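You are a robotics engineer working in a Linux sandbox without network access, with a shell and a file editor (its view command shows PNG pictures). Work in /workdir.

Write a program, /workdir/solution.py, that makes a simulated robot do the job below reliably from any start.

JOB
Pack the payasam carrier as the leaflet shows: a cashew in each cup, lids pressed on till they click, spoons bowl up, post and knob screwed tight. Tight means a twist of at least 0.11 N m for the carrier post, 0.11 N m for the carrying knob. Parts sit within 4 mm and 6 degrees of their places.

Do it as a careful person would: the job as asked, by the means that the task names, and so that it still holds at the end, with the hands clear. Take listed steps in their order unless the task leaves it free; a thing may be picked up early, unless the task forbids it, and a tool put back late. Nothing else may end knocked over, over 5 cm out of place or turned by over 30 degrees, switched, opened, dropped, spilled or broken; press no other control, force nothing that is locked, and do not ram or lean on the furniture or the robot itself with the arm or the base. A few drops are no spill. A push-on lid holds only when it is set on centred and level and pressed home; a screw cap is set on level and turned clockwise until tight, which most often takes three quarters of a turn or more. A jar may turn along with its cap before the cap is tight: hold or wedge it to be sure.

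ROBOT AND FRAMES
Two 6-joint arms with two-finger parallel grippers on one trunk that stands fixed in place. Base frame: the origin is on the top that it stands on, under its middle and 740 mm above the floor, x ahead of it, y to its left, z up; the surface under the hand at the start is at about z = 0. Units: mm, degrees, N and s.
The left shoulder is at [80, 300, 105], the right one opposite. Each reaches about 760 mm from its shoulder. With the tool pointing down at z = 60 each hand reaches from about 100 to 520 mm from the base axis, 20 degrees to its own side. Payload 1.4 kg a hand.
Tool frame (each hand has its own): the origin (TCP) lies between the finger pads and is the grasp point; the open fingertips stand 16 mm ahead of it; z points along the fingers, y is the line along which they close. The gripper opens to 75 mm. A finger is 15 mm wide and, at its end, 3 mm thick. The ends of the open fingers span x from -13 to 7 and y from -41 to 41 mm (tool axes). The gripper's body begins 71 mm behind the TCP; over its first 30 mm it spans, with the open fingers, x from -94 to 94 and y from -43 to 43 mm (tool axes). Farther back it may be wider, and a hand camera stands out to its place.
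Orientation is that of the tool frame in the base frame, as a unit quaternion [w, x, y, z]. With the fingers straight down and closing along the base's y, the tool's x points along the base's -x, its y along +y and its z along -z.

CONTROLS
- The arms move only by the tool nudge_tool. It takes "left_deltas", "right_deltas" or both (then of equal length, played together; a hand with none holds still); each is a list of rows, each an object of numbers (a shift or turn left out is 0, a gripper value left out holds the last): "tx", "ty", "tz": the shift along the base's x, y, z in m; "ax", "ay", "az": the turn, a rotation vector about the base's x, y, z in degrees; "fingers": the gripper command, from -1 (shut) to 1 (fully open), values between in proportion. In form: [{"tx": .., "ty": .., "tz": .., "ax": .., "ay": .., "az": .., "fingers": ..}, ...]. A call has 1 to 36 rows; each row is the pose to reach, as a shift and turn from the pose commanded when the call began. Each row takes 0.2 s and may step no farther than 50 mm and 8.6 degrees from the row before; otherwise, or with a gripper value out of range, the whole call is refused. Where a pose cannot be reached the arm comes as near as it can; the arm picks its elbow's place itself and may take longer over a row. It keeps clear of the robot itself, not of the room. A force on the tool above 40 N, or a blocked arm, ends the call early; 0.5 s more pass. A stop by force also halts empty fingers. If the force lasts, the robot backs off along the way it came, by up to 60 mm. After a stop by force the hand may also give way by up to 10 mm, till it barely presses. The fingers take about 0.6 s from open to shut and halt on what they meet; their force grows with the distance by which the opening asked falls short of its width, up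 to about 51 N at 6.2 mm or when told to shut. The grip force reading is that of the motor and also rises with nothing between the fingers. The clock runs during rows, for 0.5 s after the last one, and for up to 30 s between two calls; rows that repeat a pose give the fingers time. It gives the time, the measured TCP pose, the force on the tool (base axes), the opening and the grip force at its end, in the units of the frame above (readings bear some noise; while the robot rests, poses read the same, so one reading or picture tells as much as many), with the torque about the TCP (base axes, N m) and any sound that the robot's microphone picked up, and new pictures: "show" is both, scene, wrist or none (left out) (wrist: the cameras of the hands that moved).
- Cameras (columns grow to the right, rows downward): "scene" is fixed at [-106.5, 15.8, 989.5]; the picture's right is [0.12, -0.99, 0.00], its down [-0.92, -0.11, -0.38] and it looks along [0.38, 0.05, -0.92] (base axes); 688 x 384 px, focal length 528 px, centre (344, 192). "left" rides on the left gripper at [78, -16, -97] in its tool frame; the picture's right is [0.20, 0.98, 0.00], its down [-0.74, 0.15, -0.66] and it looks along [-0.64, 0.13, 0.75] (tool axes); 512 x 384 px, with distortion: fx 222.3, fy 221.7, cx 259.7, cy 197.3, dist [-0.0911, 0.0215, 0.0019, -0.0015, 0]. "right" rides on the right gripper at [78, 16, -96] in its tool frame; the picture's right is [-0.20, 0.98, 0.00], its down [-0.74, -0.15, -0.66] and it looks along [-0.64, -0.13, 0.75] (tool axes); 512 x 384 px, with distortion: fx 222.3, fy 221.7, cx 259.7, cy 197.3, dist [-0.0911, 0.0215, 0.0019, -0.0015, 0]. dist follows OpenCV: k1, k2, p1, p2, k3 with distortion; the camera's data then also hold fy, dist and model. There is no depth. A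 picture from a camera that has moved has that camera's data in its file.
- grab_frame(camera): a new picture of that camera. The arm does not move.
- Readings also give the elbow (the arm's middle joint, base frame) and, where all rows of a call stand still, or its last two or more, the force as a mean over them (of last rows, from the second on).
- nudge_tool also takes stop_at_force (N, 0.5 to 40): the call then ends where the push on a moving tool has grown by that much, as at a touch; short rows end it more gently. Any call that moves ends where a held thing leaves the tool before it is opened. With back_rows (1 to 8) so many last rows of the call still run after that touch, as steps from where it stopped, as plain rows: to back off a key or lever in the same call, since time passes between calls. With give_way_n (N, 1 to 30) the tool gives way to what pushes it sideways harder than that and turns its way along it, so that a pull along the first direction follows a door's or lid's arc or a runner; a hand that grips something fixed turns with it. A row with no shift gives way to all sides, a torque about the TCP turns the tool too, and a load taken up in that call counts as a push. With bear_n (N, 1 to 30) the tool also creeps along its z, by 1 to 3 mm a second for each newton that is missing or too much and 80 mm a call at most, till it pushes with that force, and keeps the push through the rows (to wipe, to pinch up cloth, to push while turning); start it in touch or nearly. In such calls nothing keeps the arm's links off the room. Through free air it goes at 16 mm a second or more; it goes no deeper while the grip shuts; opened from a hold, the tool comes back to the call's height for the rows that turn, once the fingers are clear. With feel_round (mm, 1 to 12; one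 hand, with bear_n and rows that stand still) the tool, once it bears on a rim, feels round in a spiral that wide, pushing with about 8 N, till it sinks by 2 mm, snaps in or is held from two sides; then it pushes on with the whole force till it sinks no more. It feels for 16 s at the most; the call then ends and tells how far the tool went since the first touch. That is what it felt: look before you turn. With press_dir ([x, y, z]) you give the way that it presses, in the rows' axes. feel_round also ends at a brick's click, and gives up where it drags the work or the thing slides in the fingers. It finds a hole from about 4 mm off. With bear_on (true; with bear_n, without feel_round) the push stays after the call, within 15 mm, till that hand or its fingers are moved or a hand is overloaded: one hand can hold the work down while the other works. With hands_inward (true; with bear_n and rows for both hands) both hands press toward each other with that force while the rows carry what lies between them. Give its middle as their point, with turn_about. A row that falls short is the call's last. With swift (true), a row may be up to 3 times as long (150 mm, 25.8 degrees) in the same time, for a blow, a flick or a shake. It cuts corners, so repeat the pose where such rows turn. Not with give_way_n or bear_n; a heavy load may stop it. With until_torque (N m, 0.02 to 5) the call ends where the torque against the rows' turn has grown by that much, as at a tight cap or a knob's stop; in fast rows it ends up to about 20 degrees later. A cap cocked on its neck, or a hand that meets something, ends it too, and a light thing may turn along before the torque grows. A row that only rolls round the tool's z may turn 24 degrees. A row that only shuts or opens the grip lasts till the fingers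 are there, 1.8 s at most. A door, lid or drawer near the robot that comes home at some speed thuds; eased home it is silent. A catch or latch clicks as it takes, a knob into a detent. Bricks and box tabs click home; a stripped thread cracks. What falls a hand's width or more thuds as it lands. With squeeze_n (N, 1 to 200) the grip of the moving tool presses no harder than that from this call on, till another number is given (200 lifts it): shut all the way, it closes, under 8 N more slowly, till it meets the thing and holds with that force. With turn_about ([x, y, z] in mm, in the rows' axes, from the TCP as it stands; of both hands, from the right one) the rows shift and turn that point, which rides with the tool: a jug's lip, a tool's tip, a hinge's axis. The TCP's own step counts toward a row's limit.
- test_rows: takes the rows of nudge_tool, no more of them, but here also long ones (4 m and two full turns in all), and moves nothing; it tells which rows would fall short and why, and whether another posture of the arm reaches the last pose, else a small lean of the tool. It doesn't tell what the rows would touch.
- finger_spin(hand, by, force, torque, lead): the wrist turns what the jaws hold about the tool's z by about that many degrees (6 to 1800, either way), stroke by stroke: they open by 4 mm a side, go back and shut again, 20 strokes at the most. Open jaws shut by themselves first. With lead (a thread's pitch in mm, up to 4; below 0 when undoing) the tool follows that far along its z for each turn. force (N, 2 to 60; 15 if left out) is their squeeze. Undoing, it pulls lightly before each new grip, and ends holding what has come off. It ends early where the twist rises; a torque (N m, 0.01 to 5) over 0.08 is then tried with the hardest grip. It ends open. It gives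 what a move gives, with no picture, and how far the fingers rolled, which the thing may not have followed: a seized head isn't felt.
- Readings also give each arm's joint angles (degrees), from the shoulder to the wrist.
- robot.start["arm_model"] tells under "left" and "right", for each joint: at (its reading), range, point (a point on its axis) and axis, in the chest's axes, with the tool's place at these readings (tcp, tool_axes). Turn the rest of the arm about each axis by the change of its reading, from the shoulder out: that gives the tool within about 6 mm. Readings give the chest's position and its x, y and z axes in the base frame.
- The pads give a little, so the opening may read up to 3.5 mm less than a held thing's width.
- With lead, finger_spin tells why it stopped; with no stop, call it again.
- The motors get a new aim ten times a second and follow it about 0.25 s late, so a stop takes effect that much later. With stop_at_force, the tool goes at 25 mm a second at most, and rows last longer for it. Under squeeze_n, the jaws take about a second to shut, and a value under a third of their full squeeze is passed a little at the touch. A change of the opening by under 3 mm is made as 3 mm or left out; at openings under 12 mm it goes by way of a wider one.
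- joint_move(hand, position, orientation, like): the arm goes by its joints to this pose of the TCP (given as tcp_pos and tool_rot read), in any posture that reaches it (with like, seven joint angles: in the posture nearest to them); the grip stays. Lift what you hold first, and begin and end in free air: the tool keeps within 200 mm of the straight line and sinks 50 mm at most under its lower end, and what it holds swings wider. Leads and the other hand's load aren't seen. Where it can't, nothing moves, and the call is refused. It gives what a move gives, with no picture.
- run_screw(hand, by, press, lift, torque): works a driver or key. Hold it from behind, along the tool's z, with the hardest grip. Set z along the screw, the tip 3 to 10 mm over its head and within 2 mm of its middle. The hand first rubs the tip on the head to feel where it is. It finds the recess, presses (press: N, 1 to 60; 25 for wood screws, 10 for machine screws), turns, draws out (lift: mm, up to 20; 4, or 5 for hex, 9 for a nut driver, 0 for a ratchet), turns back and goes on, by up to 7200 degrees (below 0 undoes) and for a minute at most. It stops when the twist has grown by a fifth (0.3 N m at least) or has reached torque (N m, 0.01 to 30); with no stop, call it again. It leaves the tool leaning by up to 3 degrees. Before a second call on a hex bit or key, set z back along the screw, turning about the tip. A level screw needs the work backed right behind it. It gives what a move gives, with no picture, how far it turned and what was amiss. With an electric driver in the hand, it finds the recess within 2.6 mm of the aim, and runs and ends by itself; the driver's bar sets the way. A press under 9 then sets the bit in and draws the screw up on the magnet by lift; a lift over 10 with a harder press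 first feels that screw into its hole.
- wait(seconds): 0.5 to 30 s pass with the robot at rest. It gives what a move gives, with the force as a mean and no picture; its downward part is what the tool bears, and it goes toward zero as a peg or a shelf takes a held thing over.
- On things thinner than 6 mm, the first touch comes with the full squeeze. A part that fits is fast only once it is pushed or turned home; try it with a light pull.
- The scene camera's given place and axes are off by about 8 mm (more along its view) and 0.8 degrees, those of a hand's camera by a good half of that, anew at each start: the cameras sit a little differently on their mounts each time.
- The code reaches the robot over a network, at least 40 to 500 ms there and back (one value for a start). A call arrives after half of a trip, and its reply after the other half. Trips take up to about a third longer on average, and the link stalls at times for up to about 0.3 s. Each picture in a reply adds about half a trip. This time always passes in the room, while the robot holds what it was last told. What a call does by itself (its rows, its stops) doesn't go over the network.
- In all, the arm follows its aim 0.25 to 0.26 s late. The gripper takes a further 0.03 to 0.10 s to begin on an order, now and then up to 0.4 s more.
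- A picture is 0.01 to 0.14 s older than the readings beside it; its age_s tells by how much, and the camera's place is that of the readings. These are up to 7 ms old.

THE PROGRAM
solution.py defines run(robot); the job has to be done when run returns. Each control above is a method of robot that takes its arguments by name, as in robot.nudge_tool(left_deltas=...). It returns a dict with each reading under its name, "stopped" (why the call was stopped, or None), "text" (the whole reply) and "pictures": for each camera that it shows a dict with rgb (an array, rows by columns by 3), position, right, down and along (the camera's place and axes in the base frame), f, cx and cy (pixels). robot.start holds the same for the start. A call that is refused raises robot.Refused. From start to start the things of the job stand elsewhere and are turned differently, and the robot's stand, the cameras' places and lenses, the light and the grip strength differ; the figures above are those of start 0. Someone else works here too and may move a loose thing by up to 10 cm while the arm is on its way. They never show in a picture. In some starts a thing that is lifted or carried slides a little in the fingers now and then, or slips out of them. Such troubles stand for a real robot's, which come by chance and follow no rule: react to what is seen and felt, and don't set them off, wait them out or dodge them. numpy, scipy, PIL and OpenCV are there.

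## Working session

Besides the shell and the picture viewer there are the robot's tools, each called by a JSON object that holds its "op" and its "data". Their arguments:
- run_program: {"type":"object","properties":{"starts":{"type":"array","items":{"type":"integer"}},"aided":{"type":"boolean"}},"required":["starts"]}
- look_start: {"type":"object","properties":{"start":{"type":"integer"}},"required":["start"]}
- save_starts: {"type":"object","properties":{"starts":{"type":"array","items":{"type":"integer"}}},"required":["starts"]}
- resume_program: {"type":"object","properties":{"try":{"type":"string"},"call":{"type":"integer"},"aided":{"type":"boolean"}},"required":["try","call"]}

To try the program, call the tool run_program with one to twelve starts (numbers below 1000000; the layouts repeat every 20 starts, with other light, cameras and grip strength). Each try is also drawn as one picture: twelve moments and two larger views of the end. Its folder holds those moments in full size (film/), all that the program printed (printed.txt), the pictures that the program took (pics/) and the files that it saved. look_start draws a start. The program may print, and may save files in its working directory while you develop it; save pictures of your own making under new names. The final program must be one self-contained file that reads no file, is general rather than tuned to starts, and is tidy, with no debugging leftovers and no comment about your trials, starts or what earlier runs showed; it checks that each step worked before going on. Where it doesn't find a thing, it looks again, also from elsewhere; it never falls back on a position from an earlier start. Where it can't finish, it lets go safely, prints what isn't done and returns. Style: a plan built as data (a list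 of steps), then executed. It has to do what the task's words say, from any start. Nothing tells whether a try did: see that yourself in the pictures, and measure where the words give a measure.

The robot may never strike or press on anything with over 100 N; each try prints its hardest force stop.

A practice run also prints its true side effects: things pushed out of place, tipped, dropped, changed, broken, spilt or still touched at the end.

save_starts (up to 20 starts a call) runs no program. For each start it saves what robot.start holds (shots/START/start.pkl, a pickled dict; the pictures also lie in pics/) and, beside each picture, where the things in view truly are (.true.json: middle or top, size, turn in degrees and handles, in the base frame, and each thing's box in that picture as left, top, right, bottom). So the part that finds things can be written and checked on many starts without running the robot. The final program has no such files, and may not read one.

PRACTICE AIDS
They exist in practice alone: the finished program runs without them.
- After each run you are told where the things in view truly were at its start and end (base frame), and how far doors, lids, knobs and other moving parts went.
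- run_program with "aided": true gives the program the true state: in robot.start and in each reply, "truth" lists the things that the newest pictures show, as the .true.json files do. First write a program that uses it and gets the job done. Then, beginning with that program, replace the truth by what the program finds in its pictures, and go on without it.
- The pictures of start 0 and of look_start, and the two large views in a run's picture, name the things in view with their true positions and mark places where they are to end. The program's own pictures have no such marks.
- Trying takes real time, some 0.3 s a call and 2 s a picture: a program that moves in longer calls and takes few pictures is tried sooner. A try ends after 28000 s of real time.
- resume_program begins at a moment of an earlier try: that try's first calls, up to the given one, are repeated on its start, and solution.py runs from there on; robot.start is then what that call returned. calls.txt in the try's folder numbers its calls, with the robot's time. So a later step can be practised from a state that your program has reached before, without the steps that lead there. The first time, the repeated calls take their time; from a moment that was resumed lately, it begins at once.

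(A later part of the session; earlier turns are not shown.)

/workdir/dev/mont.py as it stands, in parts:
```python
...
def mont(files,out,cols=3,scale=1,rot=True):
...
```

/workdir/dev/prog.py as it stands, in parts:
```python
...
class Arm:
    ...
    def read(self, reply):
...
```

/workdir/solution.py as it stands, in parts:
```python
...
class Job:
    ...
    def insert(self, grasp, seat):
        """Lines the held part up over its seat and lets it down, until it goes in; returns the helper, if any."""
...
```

View /workdir/v/end0.png

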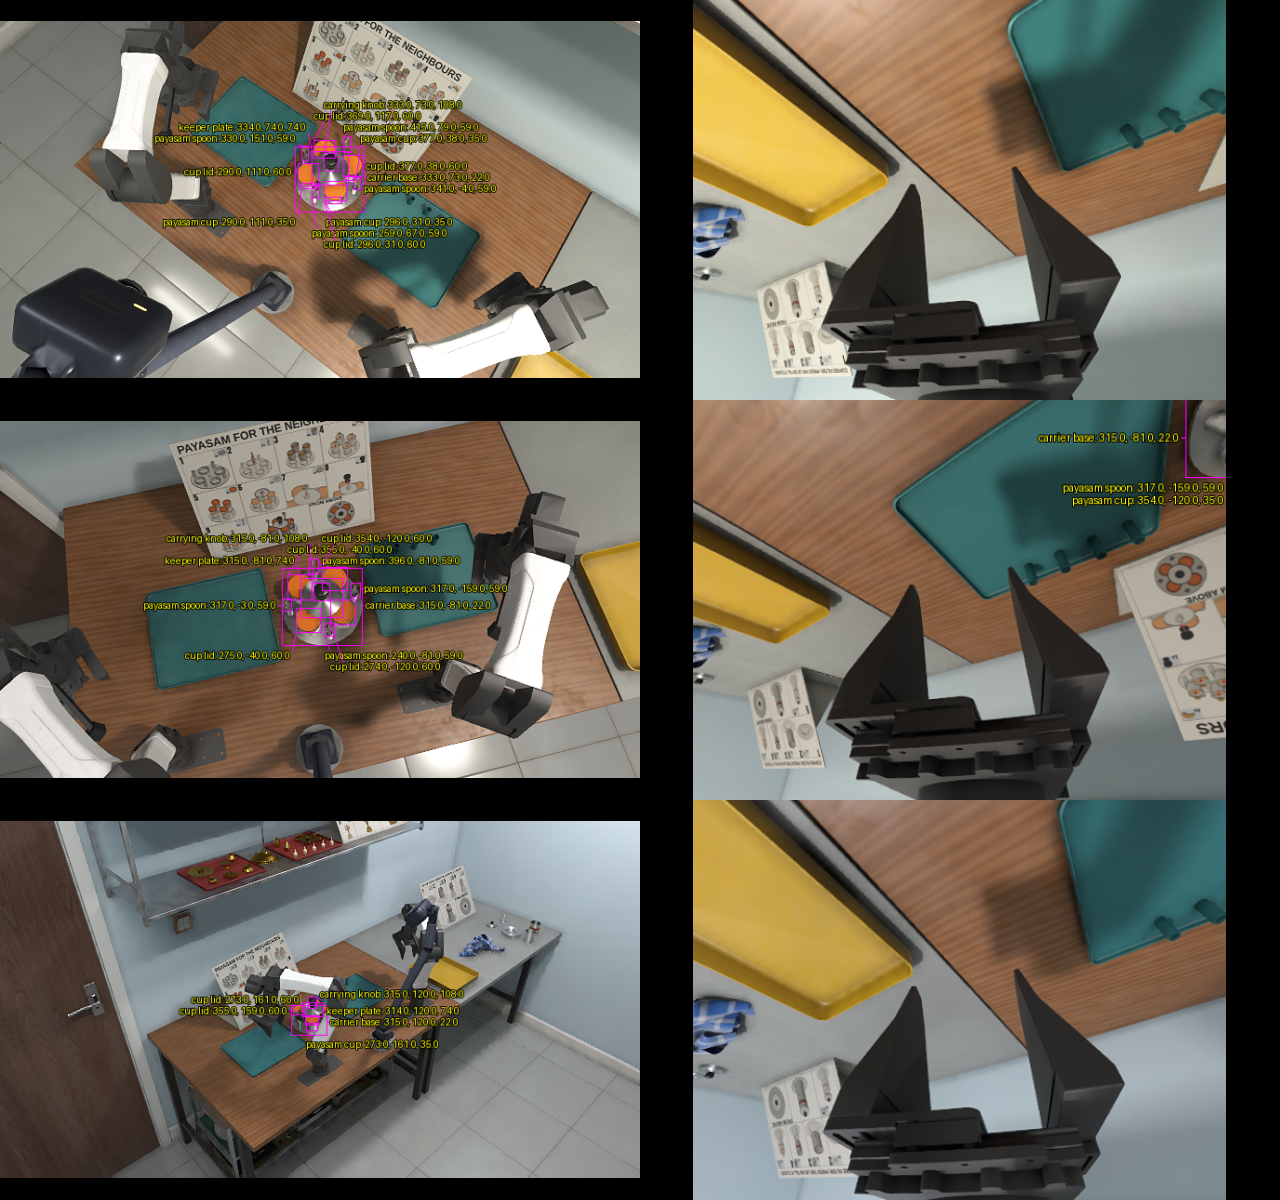

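View /workdir/v/end1.png

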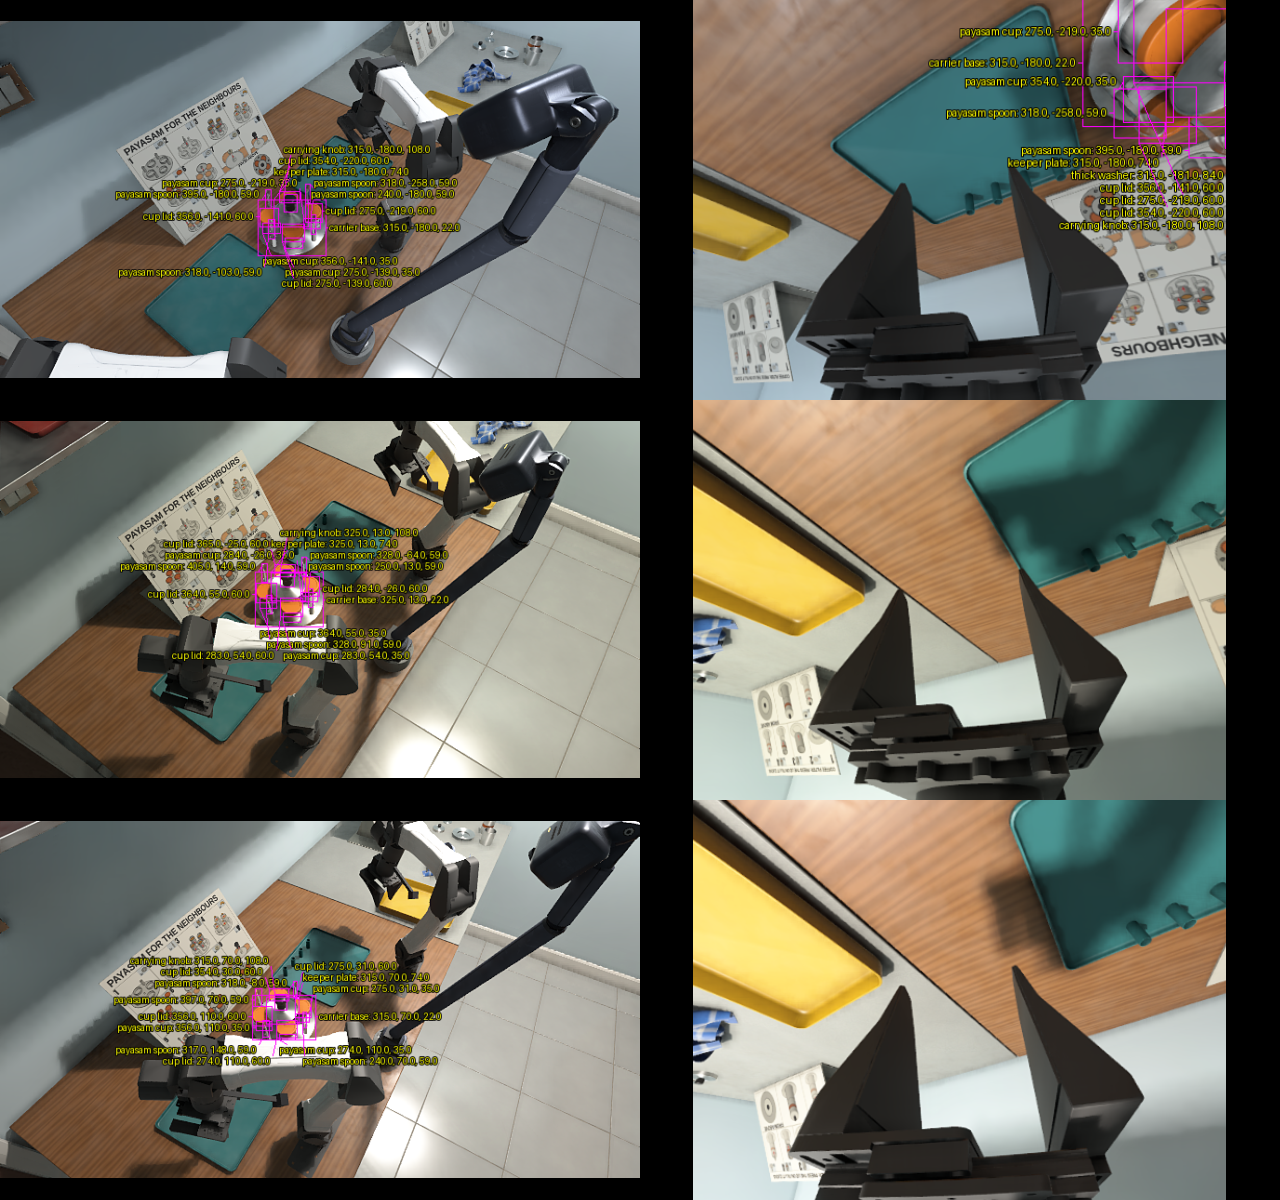

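```bash
cd /workdir && sed -n 225,303p src/a_geo.py; sed -n 1,4p runs/051_start122/calls.txt | cut -c1-220; grep -n "squeeze" runs/051_start122/calls.txt | cut -c1-200 | sed -n 1,6p; ls runs/051_start122/pics | head -5; ls runs/051_start122/pics | wc -l; cat dev/mont.py
```

```text
RINGS = [(x, y) for x in (40.15, -40.15) for y in (40.15, -40.15)]
TUBES = [(78, 0), (0, 78), (-78, 0), (0, -78)]
RING_TOP, TUBE_TOP, STUD_TOP = 18.7, 43.4, 17.2
TUBE_PLAY, BOWL = 2.5, 87.6
TRAY_FLOOR, TRAY_RIM, STAND_FOOT = 4.0, 12.0, 17.0


@dataclass(eq=False)
class Kind:
    """A kind of thing: how it looks and how it is gripped."""
    name: str
    shape: Shape
    count: int = 1
    patch: np.ndarray = None
    tint: tuple = STEEL
    yaws: tuple = (0,)      # the turns at which it is looked for
    clear: float = 0.3      # the support above which a fit of its outline is believed
    tips: float = 1.3       # how high above its foot the fingertips take it
    width: float = 0
    give: float = 6         # how much less than its width the shut fingers may read
    squeeze: float = 25
    spare: float = 15       # how much wider than it the fingers open
    sides: tuple = ()       # the hand's yaws that suit it; any, if it is round

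    @property
    def low(self):
        """Whether the fingertips take it close above what it stands on."""
        return self.tips < 5


CARRIER = Kind(
    'carrier',
    Shape(Lathe([(95.8, 0), (95.8, DECK), (0, DECK)], smooth=[0]),
          Lathe([(3.6, DECK), (3.6, STUD_TOP), (0, STUD_TOP)]),
          *(Lathe([(24, DECK + 0.1), (24.7, RING_TOP), (22.8, DECK + 0.1)], at) for at in RINGS),
          *(Lathe([(7.3, DECK + 0.1), (7.3, TUBE_TOP), (6.8, TUBE_TOP), (6.8, DECK)], at, [2, 3]) for at in TUBES)),
    patch=patch(90, 6, 6), yaws=range(0, 90, 15))
POST = Kind(
    'post', Shape(Lathe([(8.75, 0), (8.75, 60.6), (3.7, 60.6), (3.7, 90.5), (2.9, 92), (0, 92)], smooth=[3])),
    patch=patch(3, 10, 55), tint=MIRROR, clear=0.22, tips=32, width=17.5, squeeze=50)
CUP = Kind(
    'cup', Shape(Lathe([(21.4, 0), (25.8, 52.9), (26.1, 54.6), (24, 54.6), (24.5, 39.6), (0, 39.6)], smooth=[1])),
    count=4, patch=patch(10, 48, 48), tint=PAYASAM, tips=34, width=51)
CASHEW = Kind(
    'cashew',
    Shape(Beads([(8.4 * c, 8.4 * s - 4.5, 4.5, 4.55 - 1.6 * c ** 6) for c, s in zip(*arc(12, 168, 13))])),
    count=4, patch=np.c_[np.transpose(arc(25, 155, 6)) * 8.4 - (0, 4.5), [5.5] * 6], tint=NUT,
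    yaws=range(0, 360, 30), clear=0.24, width=23, give=16, squeeze=6, spare=10)
LID = Kind(
    'lid', Shape(Lathe([(28.7, 0), (28.7, 11.8), (0, 11.8)])),
    count=4, patch=patch(22, 12, 12), tint=ORANGE, tips=1.8, width=57.5, squeeze=30)
PLATE = Kind(
    'plate', Shape(Lathe([(47.3, 0), (47.3, 4), (10, 1.6), (10, 11.6), (4.3, 11.6), (4.3, 0)], smooth=[0, 5])),
    patch=patch(40, 2, 2), tips=3.2, width=20, squeeze=40)
WASHER = Kind(
    'washer', Shape(Lathe([(11, 0), (11, 7.8), (4, 7.8), (4, 0)], smooth=[3])),
    patch=patch(8.5, 7, 7), tint=CREAM, width=22, give=7, squeeze=5)
KNOB = Kind(
    'knob', Shape(Lathe([(12.3, 0), (9.7, 18.9), (16.4, 25.7), (16.4, 36.8), (0, 40)], smooth=[1])),
    patch=patch(9, 15, 36), tint=BLACK, clear=0.24, tips=22, width=35, squeeze=30)
SPOON = Kind(
    'spoon',
    Shape(Wire([(-1.5, 9 * c, BOWL + 15.4 * s, 1) for c, s in zip(*arc(-74, 254, 28))], (-1.5, 0, BOWL)),
          *(Wire([(0, s * y, z, 1) for y, z in ((1.4, 71), (2.4, 45), (2.9, 25), (2.9, 8), (2.6, 1))], (0, 0, 25))
            for s in (-1, 1)),
          *(Wire([(0, -y, 1, 1), (0, y, 1, 1)], (0, 0, 25)) for y in (2, 2.5, 3))),
    count=4, patch=patch(2, 78, 96), tint=MIRROR, clear=0.22, tips=77, width=20, squeeze=20, sides=(0,))
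STAND = Kind('stand', Shape(Lathe([(7.1, 0), (7.1, 35), (6, 35), (6, 0)], smooth=[2, 3])))

# The right hand as seen by its camera; the left one is its mirror image.
CAMERA_MOUNT = frame((78.2, 16.1, -97.2), Rotation.from_matrix(
    [[-0.2033, -0.7383, -0.6431], [0.9791, -0.1533, -0.1336], [0, -0.6568, 0.7541]]).as_matrix())
FINGER_EDGES = (
    [(-65.9, 3.3, -55), (-5.8, -0.3, 12.6), (6.2, 0.3, 13.8), (6.2, 2.8, 13.8),
     (6.75, 7.5, -13.9), (6.5, 25.2, -55.7), (6.5, 25.2, -60)],
    [(-56.5, -2.4, -45), (-5.8, 0.3, 12.6), (6.2, -0.3, 13.8), (6.2, -2.8, 13.8),
     (7.2, -6.8, -14.1), (6.5, -22.85, -50.7), (5.1, -24.25, -66)])
FULL_OPENING = 75.0
TIP = np.array([2., 0, 15])
1 3.4 s nudge_tool
2 4.2 s nudge_tool
3 4.4 s grab_frame
4 6.0 s nudge_tool
000_left.json
000_left.png
000_right.json
000_right.png
000_scene.json
730
import sys,cv2,numpy as np,glob,os
def mont(files,out,cols=3,scale=1,rot=True):
    ims=[]
    for f in files:
        im=cv2.imread(f) if isinstance(f,str) else f
        if rot and im.shape[1]==512: im=im[::-1,::-1]
        im=cv2.resize(im,None,fx=scale,fy=scale,interpolation=cv2.INTER_CUBIC if scale>1 else cv2.INTER_AREA) if scale!=1 else im.copy()
        if isinstance(f,str): cv2.putText(im,os.path.basename(f)[:-4],(5,18),0,.6,(0,0,255),2)
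        ims.append(im)
    H=max(i.shape[0] for i in ims);W=max(i.shape[1] for i in ims)
    ims=[cv2.copyMakeBorder(i,0,H-i.shape[0],0,W-i.shape[1],0) for i in ims]
    while len(ims)%cols: ims.append(np.zeros_like(ims[0]))
    cv2.imwrite(out,np.vstack([np.hstack(ims[i:i+cols]) for i in range(0,len(ims),cols)]))
if __name__=='__main__':
    d=sys.argv[1]; cols=int(sys.argv[2]); sc=float(sys.argv[3])
    fs=[]
    for a in sys.argv[4:]: fs+=sorted(glob.glob(f'{d}/pics/{a}*.png'))
    mont(fs,'v/m.png',cols,sc)
```

```bash
cd /workdir && cat > dev/off.py <<'E'
import numpy as np
def report(name, base, turn, cups, spoons):
    a=np.radians(turn); R=np.array([[np.cos(a),-np.sin(a)],[np.sin(a),np.cos(a)]]); b=np.array(base)
    rings=np.array([(x,y) for x in (40.15,-40.15) for y in (40.15,-40.15)])@R.T+b
    tubes=np.array([(78,0),(0,78),(-78,0),(0,-78)])@R.T+b
    f=lambda P,Q:[round(float(np.linalg.norm(Q-p,axis=1).min()),1) for p in np.array(P)]
    print(name,'cups',f(cups,rings),'spoons',f(spoons,tubes))
if __name__=='__main__':
    report(122,(333,73),-176,[(296,31),(369,117),(290,111),(377,38)],[(330,151),(341,-4),(259,67),(415,79)])
    report(139,(315,-81),-90,[(355,-40),(274,-120),(354,-120),(275,-40)],[(317,-159),(317,-3),(396,-81),(240,-81)])
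    report(108,(315,120),-90,[(273,80),(273,161),(355,159),(355,80)],[(395,120),(318,42),(240,120),(316,198)])
    report(109,(315,-180),-90,[(356,-141),(275,-139),(275,-219),(354,-220)],[(240,-180),(318,-258),(395,-180),(318,-103)])
    report(110,(325,13),-90,[(365,-25),(364,55),(284,-26),(283,54)],[(250,13),(328,-64),(328,91),(405,14)])
    report(120,(315,70),-90,[(274,110),(275,31),(354,30),(356,110)],[(317,148),(318,-8),(240,70),(397,70)])
E
python3 dev/off.py; ls start0 start0/pics; cat start0/pics/000_scene.json | head -c 1500; ls shots | head -30
```

```text
122 cups [0.9, 1.7, 0.8, 2.5] spoons [2.4, 2.7, 3.9, 4.2]
139 cups [0.9, 1.4, 1.6, 0.9] spoons [2.0, 2.0, 3.0, 3.0]
108 cups [1.9, 2.0, 1.2, 0.2] spoons [2.0, 3.0, 3.0, 1.0]
109 cups [1.4, 0.9, 1.2, 1.2] spoons [3.0, 3.0, 2.0, 3.2]
110 cups [2.2, 2.2, 1.4, 2.0] spoons [3.0, 3.2, 3.0, 2.2]
120 cups [0.9, 1.2, 1.2, 0.9] spoons [2.0, 3.0, 3.0, 4.0]
start0:
pics

start0/pics:
000_left.json
000_left.png
000_right.json
000_right.png
000_scene.json
000_scene.png
{"position": [-106.5, 15.8, 989.5], "right": [0.1177, -0.993, 0.0], "down": [-0.9168, -0.1087, -0.3843], "along": [0.3817, 0.0452, -0.9232], "f": 527.5, "cx": 344.0, "cy": 192.0, "age_s": 0.11}0
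1
10
11
12
13
14
15
16
17
18
19
2
3
4
5
6
7
8
9
```

```bash
cd /workdir && python3 - <<'E'
import glob,re,collections
rows=[]
for f in sorted(glob.glob('runs/04[0-9]_*/trace.txt')):
    L=open(f).read().split('\n')
    for i,l in enumerate(L):
        if 'TRUE spoon' in l:
            p=[x for x in L[max(0,i-3):i] if 'placed' in x]
            if not p: continue
            a=[float(x) for x in re.findall(r'-?\d+\.?\d*',p[-1])]; t=[float(x) for x in re.findall(r'-?\d+\.?\d*',l)]
            rows.append((f.split('/')[1],a[4],a[5],a[6],t[1],t[2],t[3],t[4]))
print(len(rows))
import numpy as np
A=np.array([r[1:] for r in rows])
for tilt in sorted(set(A[:,6])):
    B=A[A[:,6]==tilt]; print('true tilt',tilt,'n',len(B),'true dx mean',B[:,3].mean().round(2),'max',np.hypot(B[:,3],B[:,4]).max().round(1),'seen bowl',np.sort(np.hypot(B[:,0],B[:,1]).round(1)))
print('rejections')
for f in sorted(glob.glob('runs/04[0-9]_*/trace.txt')):
    L=open(f).read().split('\n')
    for i,l in enumerate(L):
        if 'TROUBLE the spoon does not sit' in l:
            print(f.split('/')[1],[re.sub(r'\s+',' ',x.split(']')[1]+']') for x in L[i-9:i] if 'placed' in x])
E
```

```text
163
true tilt 0.0 n 48 true dx mean 2.06 max 4.0 seen bowl [0.5 0.8 1.2 1.3 1.4 1.5 1.5 1.7 1.7 1.8 1.9 1.9 1.9 2.  2.  2.  2.  2.1
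 2.2 2.2 2.2 2.2 2.3 2.5 2.5 2.5 2.5 2.6 2.6 2.6 2.6 2.7 2.7 2.8 2.8 2.9
 2.9 2.9 3.1 3.1 3.2 3.3 3.4 3.5 3.5 3.6 3.6 3.8]
true tilt 1.0 n 35 true dx mean 2.65 max 3.8 seen bowl [1.6 1.9 2.4 2.5 2.6 2.7 2.7 2.7 2.8 2.9 3.  3.  3.1 3.1 3.2 3.4 3.4 3.4
 3.5 3.5 3.5 3.5 3.6 3.6 3.6 3.8 3.8 3.8 3.9 3.9 3.9 4.1 4.1 4.2 4.2]
true tilt 2.0 n 36 true dx mean 2.96 max 3.7 seen bowl [1.8 2.3 2.7 3.  3.  3.  3.2 3.4 3.4 3.5 3.6 3.6 3.7 3.7 3.7 3.9 4.1 4.1
 4.1 4.3 4.4 4.4 4.4 4.5 4.5 4.6 4.7 4.7 4.8 4.8 4.8 4.9 5.2 5.2 5.2 5.3]
true tilt 3.0 n 28 true dx mean 3.09 max 4.0 seen bowl [3.  3.6 3.7 3.8 3.9 4.  4.  4.2 4.2 4.4 4.4 4.4 4.4 4.6 4.8 4.8 5.2 5.2
 5.3 5.3 5.6 5.6 5.6 5.7 5.7 5.7 5.7 5.9]
true tilt 4.0 n 15 true dx mean 3.75 max 4.1 seen bowl [4.  4.  4.5 4.8 4.9 4.9 5.  5.3 5.3 5.5 5.5 5.6 5.7 5.8 6. ]
true tilt 5.0 n 1 true dx mean 4.0 max 4.0 seen bowl [5.1]
rejections
040_start74 [' [ 6.1 -0.6]', ' [ 6.9 -1.2]', ' [ 6.9 -1. ]', ' [ 6.9 -1. ]']
040_start76 [' [-10.4 -0.6]', ' [-10.4 -0.5]', ' [-10.6 -0.3]', ' [-10.5 -0.3]']
040_start76 [' [-10.5 0.1]', ' [-10.5 0.1]', ' [-11. -0.5]', ' [-10.2 0.4]']
041_start42 [' [7. 0.7]', ' [ 7.3 -0.5]', ' [ 7.3 -0.4]', ' [ 7.3 -0.3]']
041_start42 [' [ 7.2 -0.5]', ' [ 7.7 -2.3]', ' [ 7.7 -1.7]', ' [ 7.7 -1.6]']
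041_start46 [' [ 7. -0.9]', ' [ 7. -0.8]', ' [ 7. -0.7]', ' [ 6.9 -0.6]']
041_start46 [' [-9.3 1.2]', ' [-9.9 0.5]', ' [-10.9 2.5]', ' [-10.5 0.1]']
041_start48 [' [-10.3 0.5]', ' [-10.1 0.6]', ' [-9.1 3.3]', ' [-9.9 0.5]']
041_start74 [' [-10.1 -1.1]', ' [-10. 0.6]', ' [-11.2 -0.3]', ' [-11.3 -0.4]']
041_start76 [' [-8.4 0.5]', ' [-6.8 -2.2]', ' [-7.8 -0.7]', ' [-7.6 -0.7]']
042_start81 [' [-10.7 0.9]', ' [-10.3 0. ]', ' [-10.3 0. ]', ' [-10.3 -0. ]']
042_start81 [' [-9.4 0. ]', ' [-8.6 0. ]', ' [-7.7 2.8]', ' [-7.7 2.8]']
042_start93 [' [-10.1 -0.8]', ' [-9.7 -1.5]', ' [-9.8 -0.1]', ' [-10. 0.]']
042_start93 [' [-9.3 -0.8]', ' [-9.6 -0.8]', ' [-9.6 -0.8]', ' [-7.7 0.6]']
042_start96 [' [-9.1 -0.2]', ' [-9.3 -0.1]', ' [-9.5 -0.1]', ' [-9.6 1.6]']
042_start98 [' [-12.5 0.2]', ' [-10.3 1.2]', ' [-10.4 1.3]', ' [-10.2 -0.6]']
042_start98 [' [-10. 1.1]', ' [-10.1 0.8]', ' [-9.9 0.9]', ' [-10.3 -0.4]']
042_start98 [' [8.8 0.7]', ' [8.6 0.9]', ' [8.6 0.9]', ' [10.1 1.6]']
042_start98 [' [-9.3 0.7]', ' [-9.5 0.3]', ' [-9.5 0.3]', ' [-9.5 0.2]']
042_start98 [' [-10.5 1.3]', ' [-10.8 0.7]', ' [-10.2 1. ]', ' [-10.1 0.6]']
042_start98 [' [-9. 0.8]', ' [-9.5 -0. ]', ' [-9.7 -0.1]', ' [-9.8 -0.1]']
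042_start98 [' [-7.9 0.3]', ' [-8.1 0.3]', ' [-8. 0.3]', ' [-8. 0.3]']
043_start200 [' [ 7.6 -1.6]', ' [ 6.5 -3. ]', ' [ 6.6 -2.2]', ' [ 6.6 -2. ]']
043_start99 [' [ 7.5 -0.5]', ' [ 7.4 -0.4]', ' [ 7.4 -0.4]', ' [ 7.4 -0.4]']
044_start221 [' [-10.6 0.4]', ' [-10. -0.5]', ' [-10.1 -0.2]', ' [-10.1 -0.1]']
044_start221 [' [6. 0.7]', ' [6.3 0.1]', ' [6.2 0.2]', ' [7.3 0. ]']
044_start221 [' [-9. -0.3]', ' [-9. -0.3]', ' [-9.1 -0.2]', ' [-10. -0.3]']
044_start221 [' [-7.9 -1.9]', ' [-7.8 -1.7]', ' [-8.1 -1.3]', ' [-9.5 0. ]']
044_start99 [' [-9.1 -0.2]', ' [-8.1 -2.1]', ' [-8.3 -1.3]', ' [-8.6 -0. ]']
044_start99 [' [ 6. -0.6]', ' [ 6. -0.6]', ' [ 6.1 -0.7]', ' [ 6.1 -0.6]']
046_start222 [' [ 7.3 -1.4]', ' [ 7.7 -1.2]', ' [ 7.8 -1. ]', ' [ 7.8 -0.9]']
046_start222 [' [-8.5 -1.7]', ' [-6.1 -5.5]', ' [-9.8 -1.3]', ' [-8.3 -0.7]']
046_start248 [' [-9.8 1.8]', ' [-10.2 0.7]', ' [-10.1 0.8]', ' [-10.1 0.8]']
046_start259 [' [-10. -0.1]', ' [-10.3 -0. ]', ' [-9.3 -0.2]', ' [-9.6 -0.1]']
046_start259 [' [ 8.9 -0.5]', ' [ 8.7 -0.3]', ' [ 8.7 -0.4]', ' [ 8.7 -0.3]']
048_start100 [' [-9.4 0.6]', ' [-9.4 0.7]', ' [-9.5 0.7]', ' [-9.5 0.7]']
048_start100 [' [ 5.9 -1.3]', ' [ 6.6 -1.9]', ' [ 6.4 -1.7]', ' [ 6.2 -1.6]']
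048_start279 [' [6.2 0.1]', ' [ 7.3 -1.5]', ' [ 7.5 -1.6]', ' [ 7.5 -1.5]']
```

View /workdir/start0/pics/000_scene.png

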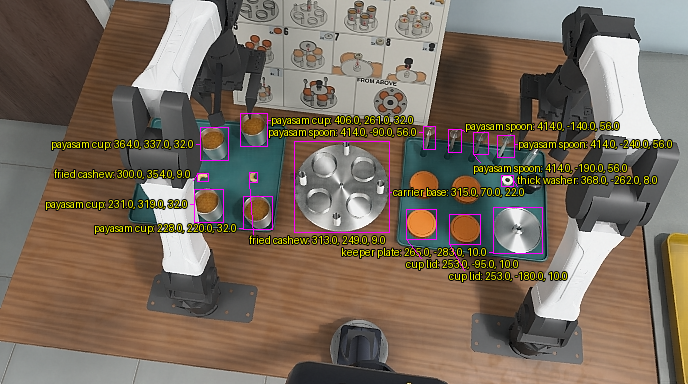

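```bash
cd /workdir && cat > dev/nuts.py <<'E'
"""the last picture before the first lid is approached, for each run"""
import sys,glob,cv2,numpy as np
sys.path.insert(0,'dev'); from mont import mont
out=[]
for run in sys.argv[1:]:
    fs=sorted((f for f in glob.glob(f'runs/{run}/pics/*.png') if '/000_' not in f),key=lambda f:int(f.split('/')[-1].split('_')[0]))
    for i,f in enumerate(fs):
        if i<len(fs)*0.3: continue
        h=cv2.cvtColor(cv2.imread(f),cv2.COLOR_BGR2HSV)[170:270,200:320].astype(int)
        if ((h[...,0]>5)&(h[...,0]<17)&(h[...,1]>170)&(h[...,2]>120)).mean()>0.45: break
    k=max(j for j in range(i) if 'left' in fs[j])
    im=cv2.imread(fs[k])[::-1,::-1].copy(); cv2.putText(im,run[4:]+' '+fs[k].split('/')[-1][:-4],(5,18),0,.6,(0,0,255),2); out.append(im)
mont(out,'v/m.png',3,1,False)
E
python3 dev/nuts.py 051_start{122,139,108,109,110,120}; md5sum solution.py
```

```text
af63e19ce23d76e4a4a2a58ffeb7d9a8  solution.py
```

View /workdir/v/m.png

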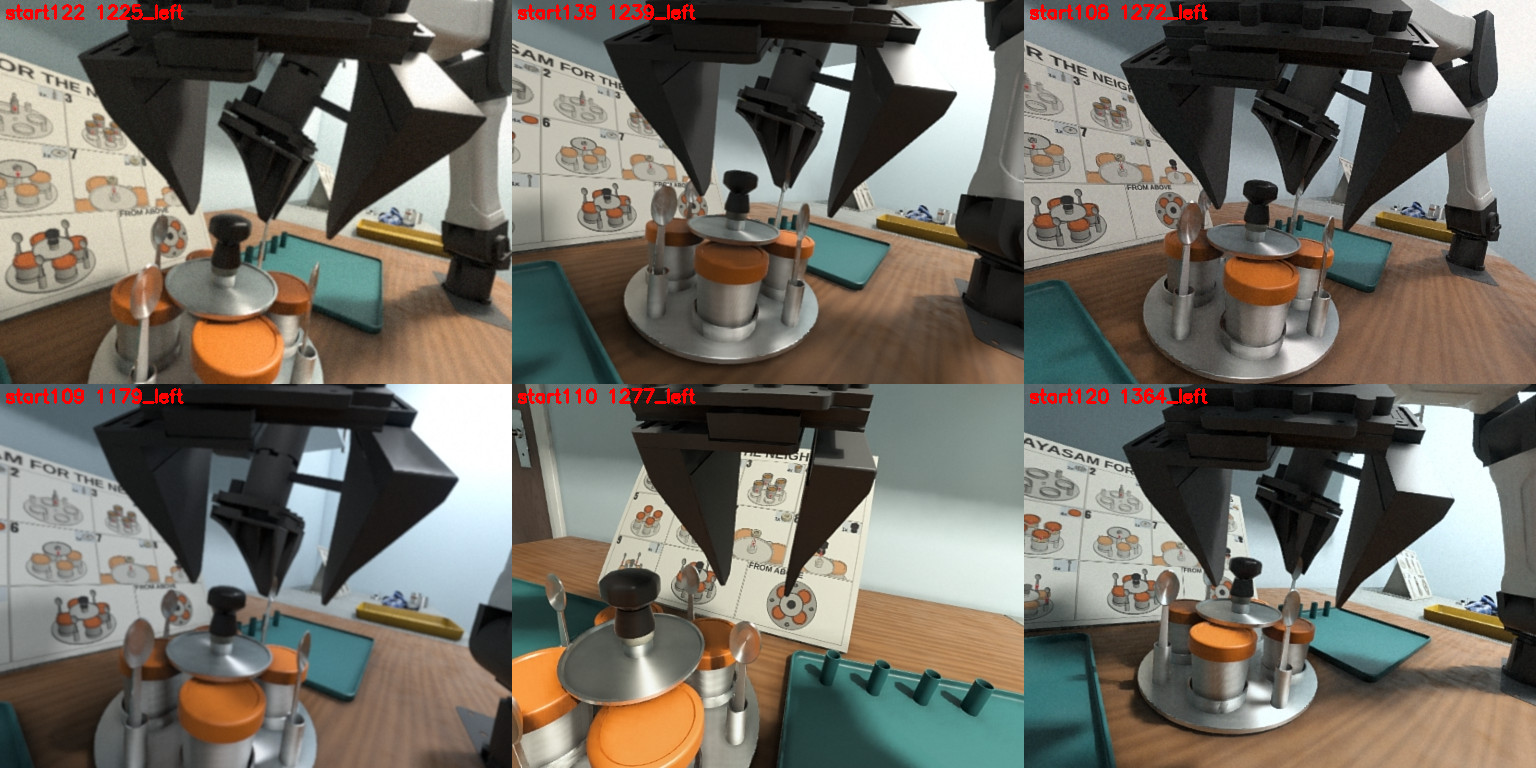

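{"op": "run_program", "data": {"starts": [112,113,115,116,118,123]}}

```text
start 112: the program ran to its end; ended at 1893 s after 1261 calls; force stops 0; side effects: none; picture: runs/052_start112/film.png
truly, at the start (base frame, mm): carrier base middle [315.0, 20.0, 22.0], turned -90.0 degrees; payasam cup middle [287.0, 192.0, 32.0], turned 122.0 degrees; payasam spoon middle [414.0, -140.0, 56.0], turned -90.0 degrees; payasam cup middle [265.0, 280.0, 32.0], turned 90.0 degrees; payasam spoon middle [414.0, -190.0, 56.0], turned -90.0 degrees; payasam cup middle [375.0, 190.0, 32.0], turned 90.0 degrees; fried cashew middle [320.0, 304.0, 9.0], turned 25.0 degrees; payasam spoon middle [414.0, -240.0, 56.0], turned -90.0 degrees; payasam cup middle [375.0, 280.0, 32.0], turned 90.0 degrees; fried cashew middle [428.0, 318.0, 9.0], turned 134.0 degrees; payasam spoon middle [414.0, -290.0, 56.0], turned -90.0 degrees; keeper plate middle [265.0, -333.0, 10.0], turned 90.0 degrees; thick washer middle [350.0, -298.0, 8.0], turned 90.0 degrees; cup lid middle [253.0, -230.0, 10.0], turned 90.0 degrees; cup lid middle [337.0, -145.0, 10.0], turned 90.0 degrees; cup lid middle [337.0, -230.0, 10.0], turned 90.0 degrees
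truly, at the end (base frame, mm): carrier base middle [315.0, 20.0, 22.0], turned -90.0 degrees; payasam cup middle [274.0, 60.0, 35.0], turned 101.0 degrees; payasam spoon middle [318.0, -58.0, 59.0], turned -90.0 degrees; payasam spoon middle [240.0, 20.0, 59.0], turned -91.0 degrees; payasam cup middle [274.0, -20.0, 35.0], turned 23.0 degrees; payasam spoon middle [318.0, 98.0, 59.0], turned -88.0 degrees; payasam cup middle [355.0, 61.0, 35.0], turned 80.0 degrees; payasam spoon middle [396.0, 20.0, 59.0], turned -90.0 degrees; keeper plate middle [314.0, 19.0, 74.0], turned 148.0 degrees; thick washer middle [315.0, 19.0, 84.0], turned 153.0 degrees; cup lid middle [274.0, 60.0, 60.0], turned 91.0 degrees; cup lid middle [355.0, 61.0, 60.0], turned 118.0 degrees; cup lid middle [274.0, -20.0, 60.0], turned 101.0 degrees; cup lid middle [355.0, -20.0, 60.0], turned 121.0 degrees; carrying knob middle [315.0, 20.0, 108.0], turned 133.0 degrees; teal tray middle [325.0, 285.0, 6.0], turned -90.0 degrees
cup 1 in its ring: the cup is not where it was
spoon in tube 2: the spoon does not sit right
spoon in tube 4: there is no room for the fingers at the spoon
The carrier is packed.

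start 113: the program ran to its end; ended at 2051 s after 1225 calls; force stops 0; side effects: none; picture: runs/052_start113/film.png
truly, at the start (base frame, mm): carrier base middle [315.0, 20.0, 22.0], turned -90.0 degrees; fried cashew middle [247.0, 375.0, 9.0], turned 90.0 degrees; payasam spoon middle [414.0, -140.0, 56.0], turned -90.0 degrees; payasam cup middle [283.0, 310.0, 32.0], turned -38.0 degrees; payasam spoon middle [414.0, -190.0, 56.0], turned -90.0 degrees; payasam cup middle [405.0, 196.0, 32.0], turned -100.0 degrees; fried cashew middle [361.0, 385.0, 9.0], turned 1.0 degrees; payasam spoon middle [414.0, -240.0, 56.0], turned -90.0 degrees; payasam cup middle [414.0, 313.0, 32.0], turned -82.0 degrees; fried cashew middle [368.0, 257.0, 9.0], turned -94.0 degrees; payasam spoon middle [414.0, -290.0, 56.0], turned -90.0 degrees; keeper plate middle [265.0, -333.0, 10.0], turned 90.0 degrees; thick washer middle [350.0, -298.0, 8.0], turned 90.0 degrees; cup lid middle [253.0, -145.0, 10.0], turned 90.0 degrees; cup lid middle [253.0, -230.0, 10.0], turned 90.0 degrees; cup lid middle [337.0, -145.0, 10.0], turned 90.0 degrees
truly, at the end (base frame, mm): carrier base middle [315.0, 20.0, 22.0], turned -90.0 degrees; payasam cup middle [356.0, 61.0, 35.0], turned 46.0 degrees; payasam spoon middle [318.0, -58.0, 59.0], turned -93.0 degrees; payasam spoon middle [240.0, 20.0, 59.0], turned -89.0 degrees; payasam cup middle [273.0, -20.0, 35.0], turned -171.0 degrees; payasam spoon middle [317.0, 98.0, 59.0], turned -85.0 degrees; payasam cup middle [275.0, 61.0, 35.0], turned -143.0 degrees; payasam spoon middle [395.0, 20.0, 59.0], turned -87.0 degrees; keeper plate middle [315.0, 20.0, 74.0], turned 149.0 degrees; thick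 washer middle [315.0, 20.0, 84.0], turned 122.0 degrees; cup lid middle [355.0, -20.0, 60.0], turned 80.0 degrees; cup lid middle [356.0, 61.0, 60.0], turned 119.0 degrees; cup lid middle [273.0, -20.0, 60.0], turned 48.0 degrees; cup lid middle [275.0, 61.0, 60.0], turned 130.0 degrees; carrying knob middle [315.0, 20.0, 108.0], turned 137.0 degrees; teal tray middle [325.0, 285.0, 6.0], turned -90.0 degrees
spoon in tube 2: the spoon does not sit right
The carrier is packed.

start 115: the program ran to its end; ended at 1995 s after 1246 calls; force stops 0; side effects: none; picture: runs/052_start115/film.png
truly, at the start (base frame, mm): carrier base middle [315.0, 70.0, 22.0], turned -90.0 degrees; payasam cup middle [238.0, 236.0, 32.0], turned 100.0 degrees; payasam spoon middle [414.0, -90.0, 56.0], turned -90.0 degrees; payasam cup middle [252.0, 323.0, 32.0], turned 90.0 degrees; payasam spoon middle [414.0, -140.0, 56.0], turned -90.0 degrees; payasam cup middle [396.0, 399.0, 32.0], turned -147.0 degrees; payasam spoon middle [414.0, -190.0, 56.0], turned -90.0 degrees; payasam cup middle [332.0, 278.0, 32.0], turned 151.0 degrees; fried cashew middle [327.0, 420.0, 9.0], turned -123.0 degrees; payasam spoon middle [414.0, -240.0, 56.0], turned -90.0 degrees; keeper plate middle [265.0, -283.0, 10.0], turned 90.0 degrees; thick washer middle [350.0, -248.0, 8.0], turned 90.0 degrees; cup lid middle [253.0, -95.0, 10.0], turned 90.0 degrees; cup lid middle [253.0, -180.0, 10.0], turned 90.0 degrees; cup lid middle [337.0, -95.0, 10.0], turned 90.0 degrees; cup lid middle [357.0, -173.0, 10.0], turned 90.0 degrees
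truly, at the end (base frame, mm): carrier base middle [315.0, 70.0, 22.0], turned -90.0 degrees; payasam cup middle [274.0, 31.0, 35.0], turned 21.0 degrees; payasam spoon middle [317.0, 148.0, 59.0], turned -88.0 degrees; payasam cup middle [274.0, 111.0, 35.0], turned 30.0 degrees; payasam spoon middle [239.0, 70.0, 59.0], turned -90.0 degrees; payasam cup middle [356.0, 111.0, 35.0], turned -177.0 degrees; payasam spoon middle [318.0, -9.0, 59.0], turned -89.0 degrees; payasam cup middle [355.0, 29.0, 35.0], turned 111.0 degrees; payasam spoon middle [396.0, 69.0, 59.0], turned -88.0 degrees; keeper plate middle [315.0, 70.0, 74.0], turned 143.0 degrees; thick washer middle [315.0, 70.0, 84.0], turned 131.0 degrees; cup lid middle [356.0, 111.0, 60.0], turned 122.0 degrees; cup lid middle [274.0, 31.0, 60.0], turned 118.0 degrees; cup lid middle [274.0, 111.0, 60.0], turned 89.0 degrees; cup lid middle [355.0, 29.0, 60.0], turned 140.0 degrees; carrier post middle [315.0, 70.0, 53.0], turned 152.0 degrees
cashew in cup 3: the left arm was stopped: stopped in row 2 (left hand): the held thing left the tool; the commanded pose is now the measured one
spoon in tube 3: the spoon does not sit right
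The carrier is packed.

start 116: the program ran to its end; ended at 1939 s after 1261 calls; force stops 0; side effects: none; picture: runs/052_start116/film.png
truly, at the start (base frame, mm): carrier base middle [273.0, 25.0, 22.0], turned -88.0 degrees; payasam cup middle [215.0, 190.0, 32.0], turned 90.0 degrees; payasam spoon middle [359.0, -144.0, 56.0], turned -93.0 degrees; payasam cup middle [257.0, 326.0, 32.0], turned -142.0 degrees; payasam spoon middle [356.0, -194.0, 56.0], turned -93.0 degrees; payasam cup middle [296.0, 171.0, 32.0], turned 0.0 degrees; fried cashew middle [379.0, 193.0, 9.0], turned -169.0 degrees; payasam spoon middle [354.0, -244.0, 56.0], turned -93.0 degrees; payasam cup middle [303.0, 240.0, 32.0], turned -83.0 degrees; fried cashew middle [323.0, 401.0, 9.0], turned -2.0 degrees; payasam spoon middle [351.0, -294.0, 56.0], turned -93.0 degrees; keeper plate middle [200.0, -329.0, 10.0], turned 87.0 degrees; cup lid middle [198.0, -140.0, 10.0], turned 87.0 degrees; cup lid middle [193.0, -225.0, 10.0], turned 87.0 degrees; cup lid middle [282.0, -145.0, 10.0], turned 87.0 degrees; cup lid middle [277.0, -230.0, 10.0], turned 87.0 degrees
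truly, at the end (base frame, mm): carrier base middle [273.0, 24.0, 22.0], turned -88.0 degrees; payasam cup middle [235.0, -16.0, 35.0], turned 34.0 degrees; payasam spoon middle [198.0, 22.0, 59.0], turned -89.0 degrees; payasam cup middle [312.0, 66.0, 35.0], turned -159.0 degrees; payasam spoon middle [279.0, -54.0, 59.0], turned -89.0 degrees; payasam spoon middle [272.0, 103.0, 59.0], turned -86.0 degrees; payasam cup middle [232.0, 64.0, 35.0], turned -131.0 degrees; payasam spoon middle [354.0, 27.0, 59.0], turned -88.0 degrees; keeper plate middle [273.0, 24.0, 74.0], turned -172.0 degrees; thick washer middle [273.0, 25.0, 84.0], turned 149.0 degrees; cup lid middle [312.0, 66.0, 60.0], turned 90.0 degrees; cup lid middle [232.0, 64.0, 60.0], turned 171.0 degrees; cup lid middle [235.0, -16.0, 60.0], turned 121.0 degrees; cup lid middle [315.0, -14.0, 60.0], turned 129.0 degrees; carrying knob middle [273.0, 24.0, 108.0], turned 138.0 degrees; teal tray middle [275.0, 285.0, 6.0], turned -90.0 degrees
cashew in cup 4: something is under the left hand's fingers
cashew in cup 4: something is in the left hand's way
cashew in cup 4: the fingers closed to 0.0 mm on the cashew
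spoon in tube 1: the spoon does not sit right
The carrier is packed.

start 118: the program ran to its end; ended at 1853 s after 1141 calls; force stops 0; side effects: none; picture: runs/052_start118/film.png
truly, at the start (base frame, mm): carrier base middle [328.0, 121.0, 22.0], turned -91.0 degrees; payasam cup middle [290.0, 298.0, 32.0], turned -51.0 degrees; fried cashew middle [247.0, 475.0, 9.0], turned 90.0 degrees; payasam spoon middle [414.0, -40.0, 56.0], turned -90.0 degrees; payasam cup middle [262.0, 421.0, 32.0], turned 89.0 degrees; fried cashew middle [413.0, 344.0, 9.0], turned 143.0 degrees; payasam spoon middle [414.0, -90.0, 56.0], turned -90.0 degrees; payasam cup middle [375.0, 290.0, 32.0], turned 90.0 degrees; fried cashew middle [192.0, 433.0, 5.0], turned -77.0 degrees; payasam spoon middle [414.0, -140.0, 56.0], turned -90.0 degrees; payasam cup middle [389.0, 413.0, 32.0], turned -6.0 degrees; fried cashew middle [426.0, 492.0, 9.0], turned 167.0 degrees; payasam spoon middle [414.0, -190.0, 56.0], turned -90.0 degrees; keeper plate middle [265.0, -233.0, 10.0], turned 90.0 degrees; thick washer middle [350.0, -198.0, 8.0], turned 90.0 degrees; cup lid middle [253.0, -45.0, 10.0], turned 90.0 degrees
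truly, at the end (base frame, mm): carrier base middle [327.0, 121.0, 22.0], turned -91.0 degrees; payasam cup middle [369.0, 161.0, 35.0], turned -62.0 degrees; payasam spoon middle [407.0, 120.0, 59.0], turned -92.0 degrees; payasam cup middle [287.0, 163.0, 35.0], turned 28.0 degrees; payasam spoon middle [331.0, 199.0, 59.0], turned -93.0 degrees; payasam cup middle [286.0, 83.0, 35.0], turned 8.0 degrees; payasam spoon middle [328.0, 44.0, 59.0], turned -91.0 degrees; payasam spoon middle [253.0, 123.0, 59.0], turned -91.0 degrees; keeper plate middle [328.0, 121.0, 74.0], turned 126.0 degrees; thick washer middle [327.0, 121.0, 84.0], turned 124.0 degrees; cup lid middle [369.0, 161.0, 60.0], turned 110.0 degrees; cup lid middle [367.0, 80.0, 60.0], turned 99.0 degrees; cup lid middle [286.0, 83.0, 60.0], turned 110.0 degrees; cup lid middle [287.0, 163.0, 60.0], turned 149.0 degrees; carrying knob middle [327.0, 121.0, 108.0], turned 124.0 degrees; teal tray middle [325.0, 385.0, 6.0], turned -90.0 degrees
The carrier is packed.

start 123: the program ran to its end; ended at 1923 s after 1298 calls; force stops 0; side effects: none; picture: runs/052_start123/film.png
truly, at the start (base frame, mm): carrier base middle [265.0, 20.0, 22.0], turned -90.0 degrees; payasam cup middle [238.0, 165.0, 32.0], turned 67.0 degrees; fried cashew middle [197.0, 375.0, 9.0], turned 90.0 degrees; payasam spoon middle [364.0, -140.0, 56.0], turned -90.0 degrees; payasam cup middle [235.0, 263.0, 32.0], turned -178.0 degrees; fried cashew middle [327.0, 333.0, 9.0], turned -21.0 degrees; payasam spoon middle [364.0, -190.0, 56.0], turned -90.0 degrees; payasam cup middle [325.0, 190.0, 32.0], turned 90.0 degrees; fried cashew middle [273.0, 401.0, 9.0], turned 135.0 degrees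; payasam spoon middle [364.0, -240.0, 56.0], turned -90.0 degrees; payasam cup middle [325.0, 280.0, 32.0], turned 90.0 degrees; fried cashew middle [224.0, 325.0, 9.0], turned -7.0 degrees; payasam spoon middle [364.0, -290.0, 56.0], turned -90.0 degrees; keeper plate middle [215.0, -333.0, 10.0], turned 90.0 degrees; thick washer middle [300.0, -298.0, 8.0], turned 90.0 degrees; cup lid middle [203.0, -145.0, 10.0], turned 90.0 degrees
truly, at the end (base frame, mm): carrier base middle [265.0, 20.0, 22.0], turned -90.0 degrees; payasam cup middle [305.0, 61.0, 35.0], turned 57.0 degrees; payasam spoon middle [189.0, 20.0, 59.0], turned -92.0 degrees; payasam cup middle [225.0, -20.0, 35.0], turned 92.0 degrees; payasam spoon middle [267.0, -58.0, 59.0], turned -90.0 degrees; payasam cup middle [304.0, -20.0, 35.0], turned 59.0 degrees; payasam spoon middle [267.0, 98.0, 59.0], turned -91.0 degrees; payasam cup middle [224.0, 60.0, 35.0], turned 31.0 degrees; payasam spoon middle [345.0, 20.0, 59.0], turned -92.0 degrees; keeper plate middle [265.0, 20.0, 74.0], turned -158.0 degrees; thick washer middle [265.0, 20.0, 84.0], turned 119.0 degrees; cup lid middle [305.0, 61.0, 60.0], turned 99.0 degrees; cup lid middle [224.0, 60.0, 60.0], turned 170.0 degrees; cup lid middle [304.0, -20.0, 60.0], turned 128.0 degrees; cup lid middle [225.0, -20.0, 60.0], turned 127.0 degrees; carrying knob middle [265.0, 20.0, 108.0], turned 149.0 degrees
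spoon in tube 1: the spoon does not sit right
spoon in tube 4: the spoon does not sit right
The carrier is packed.
```

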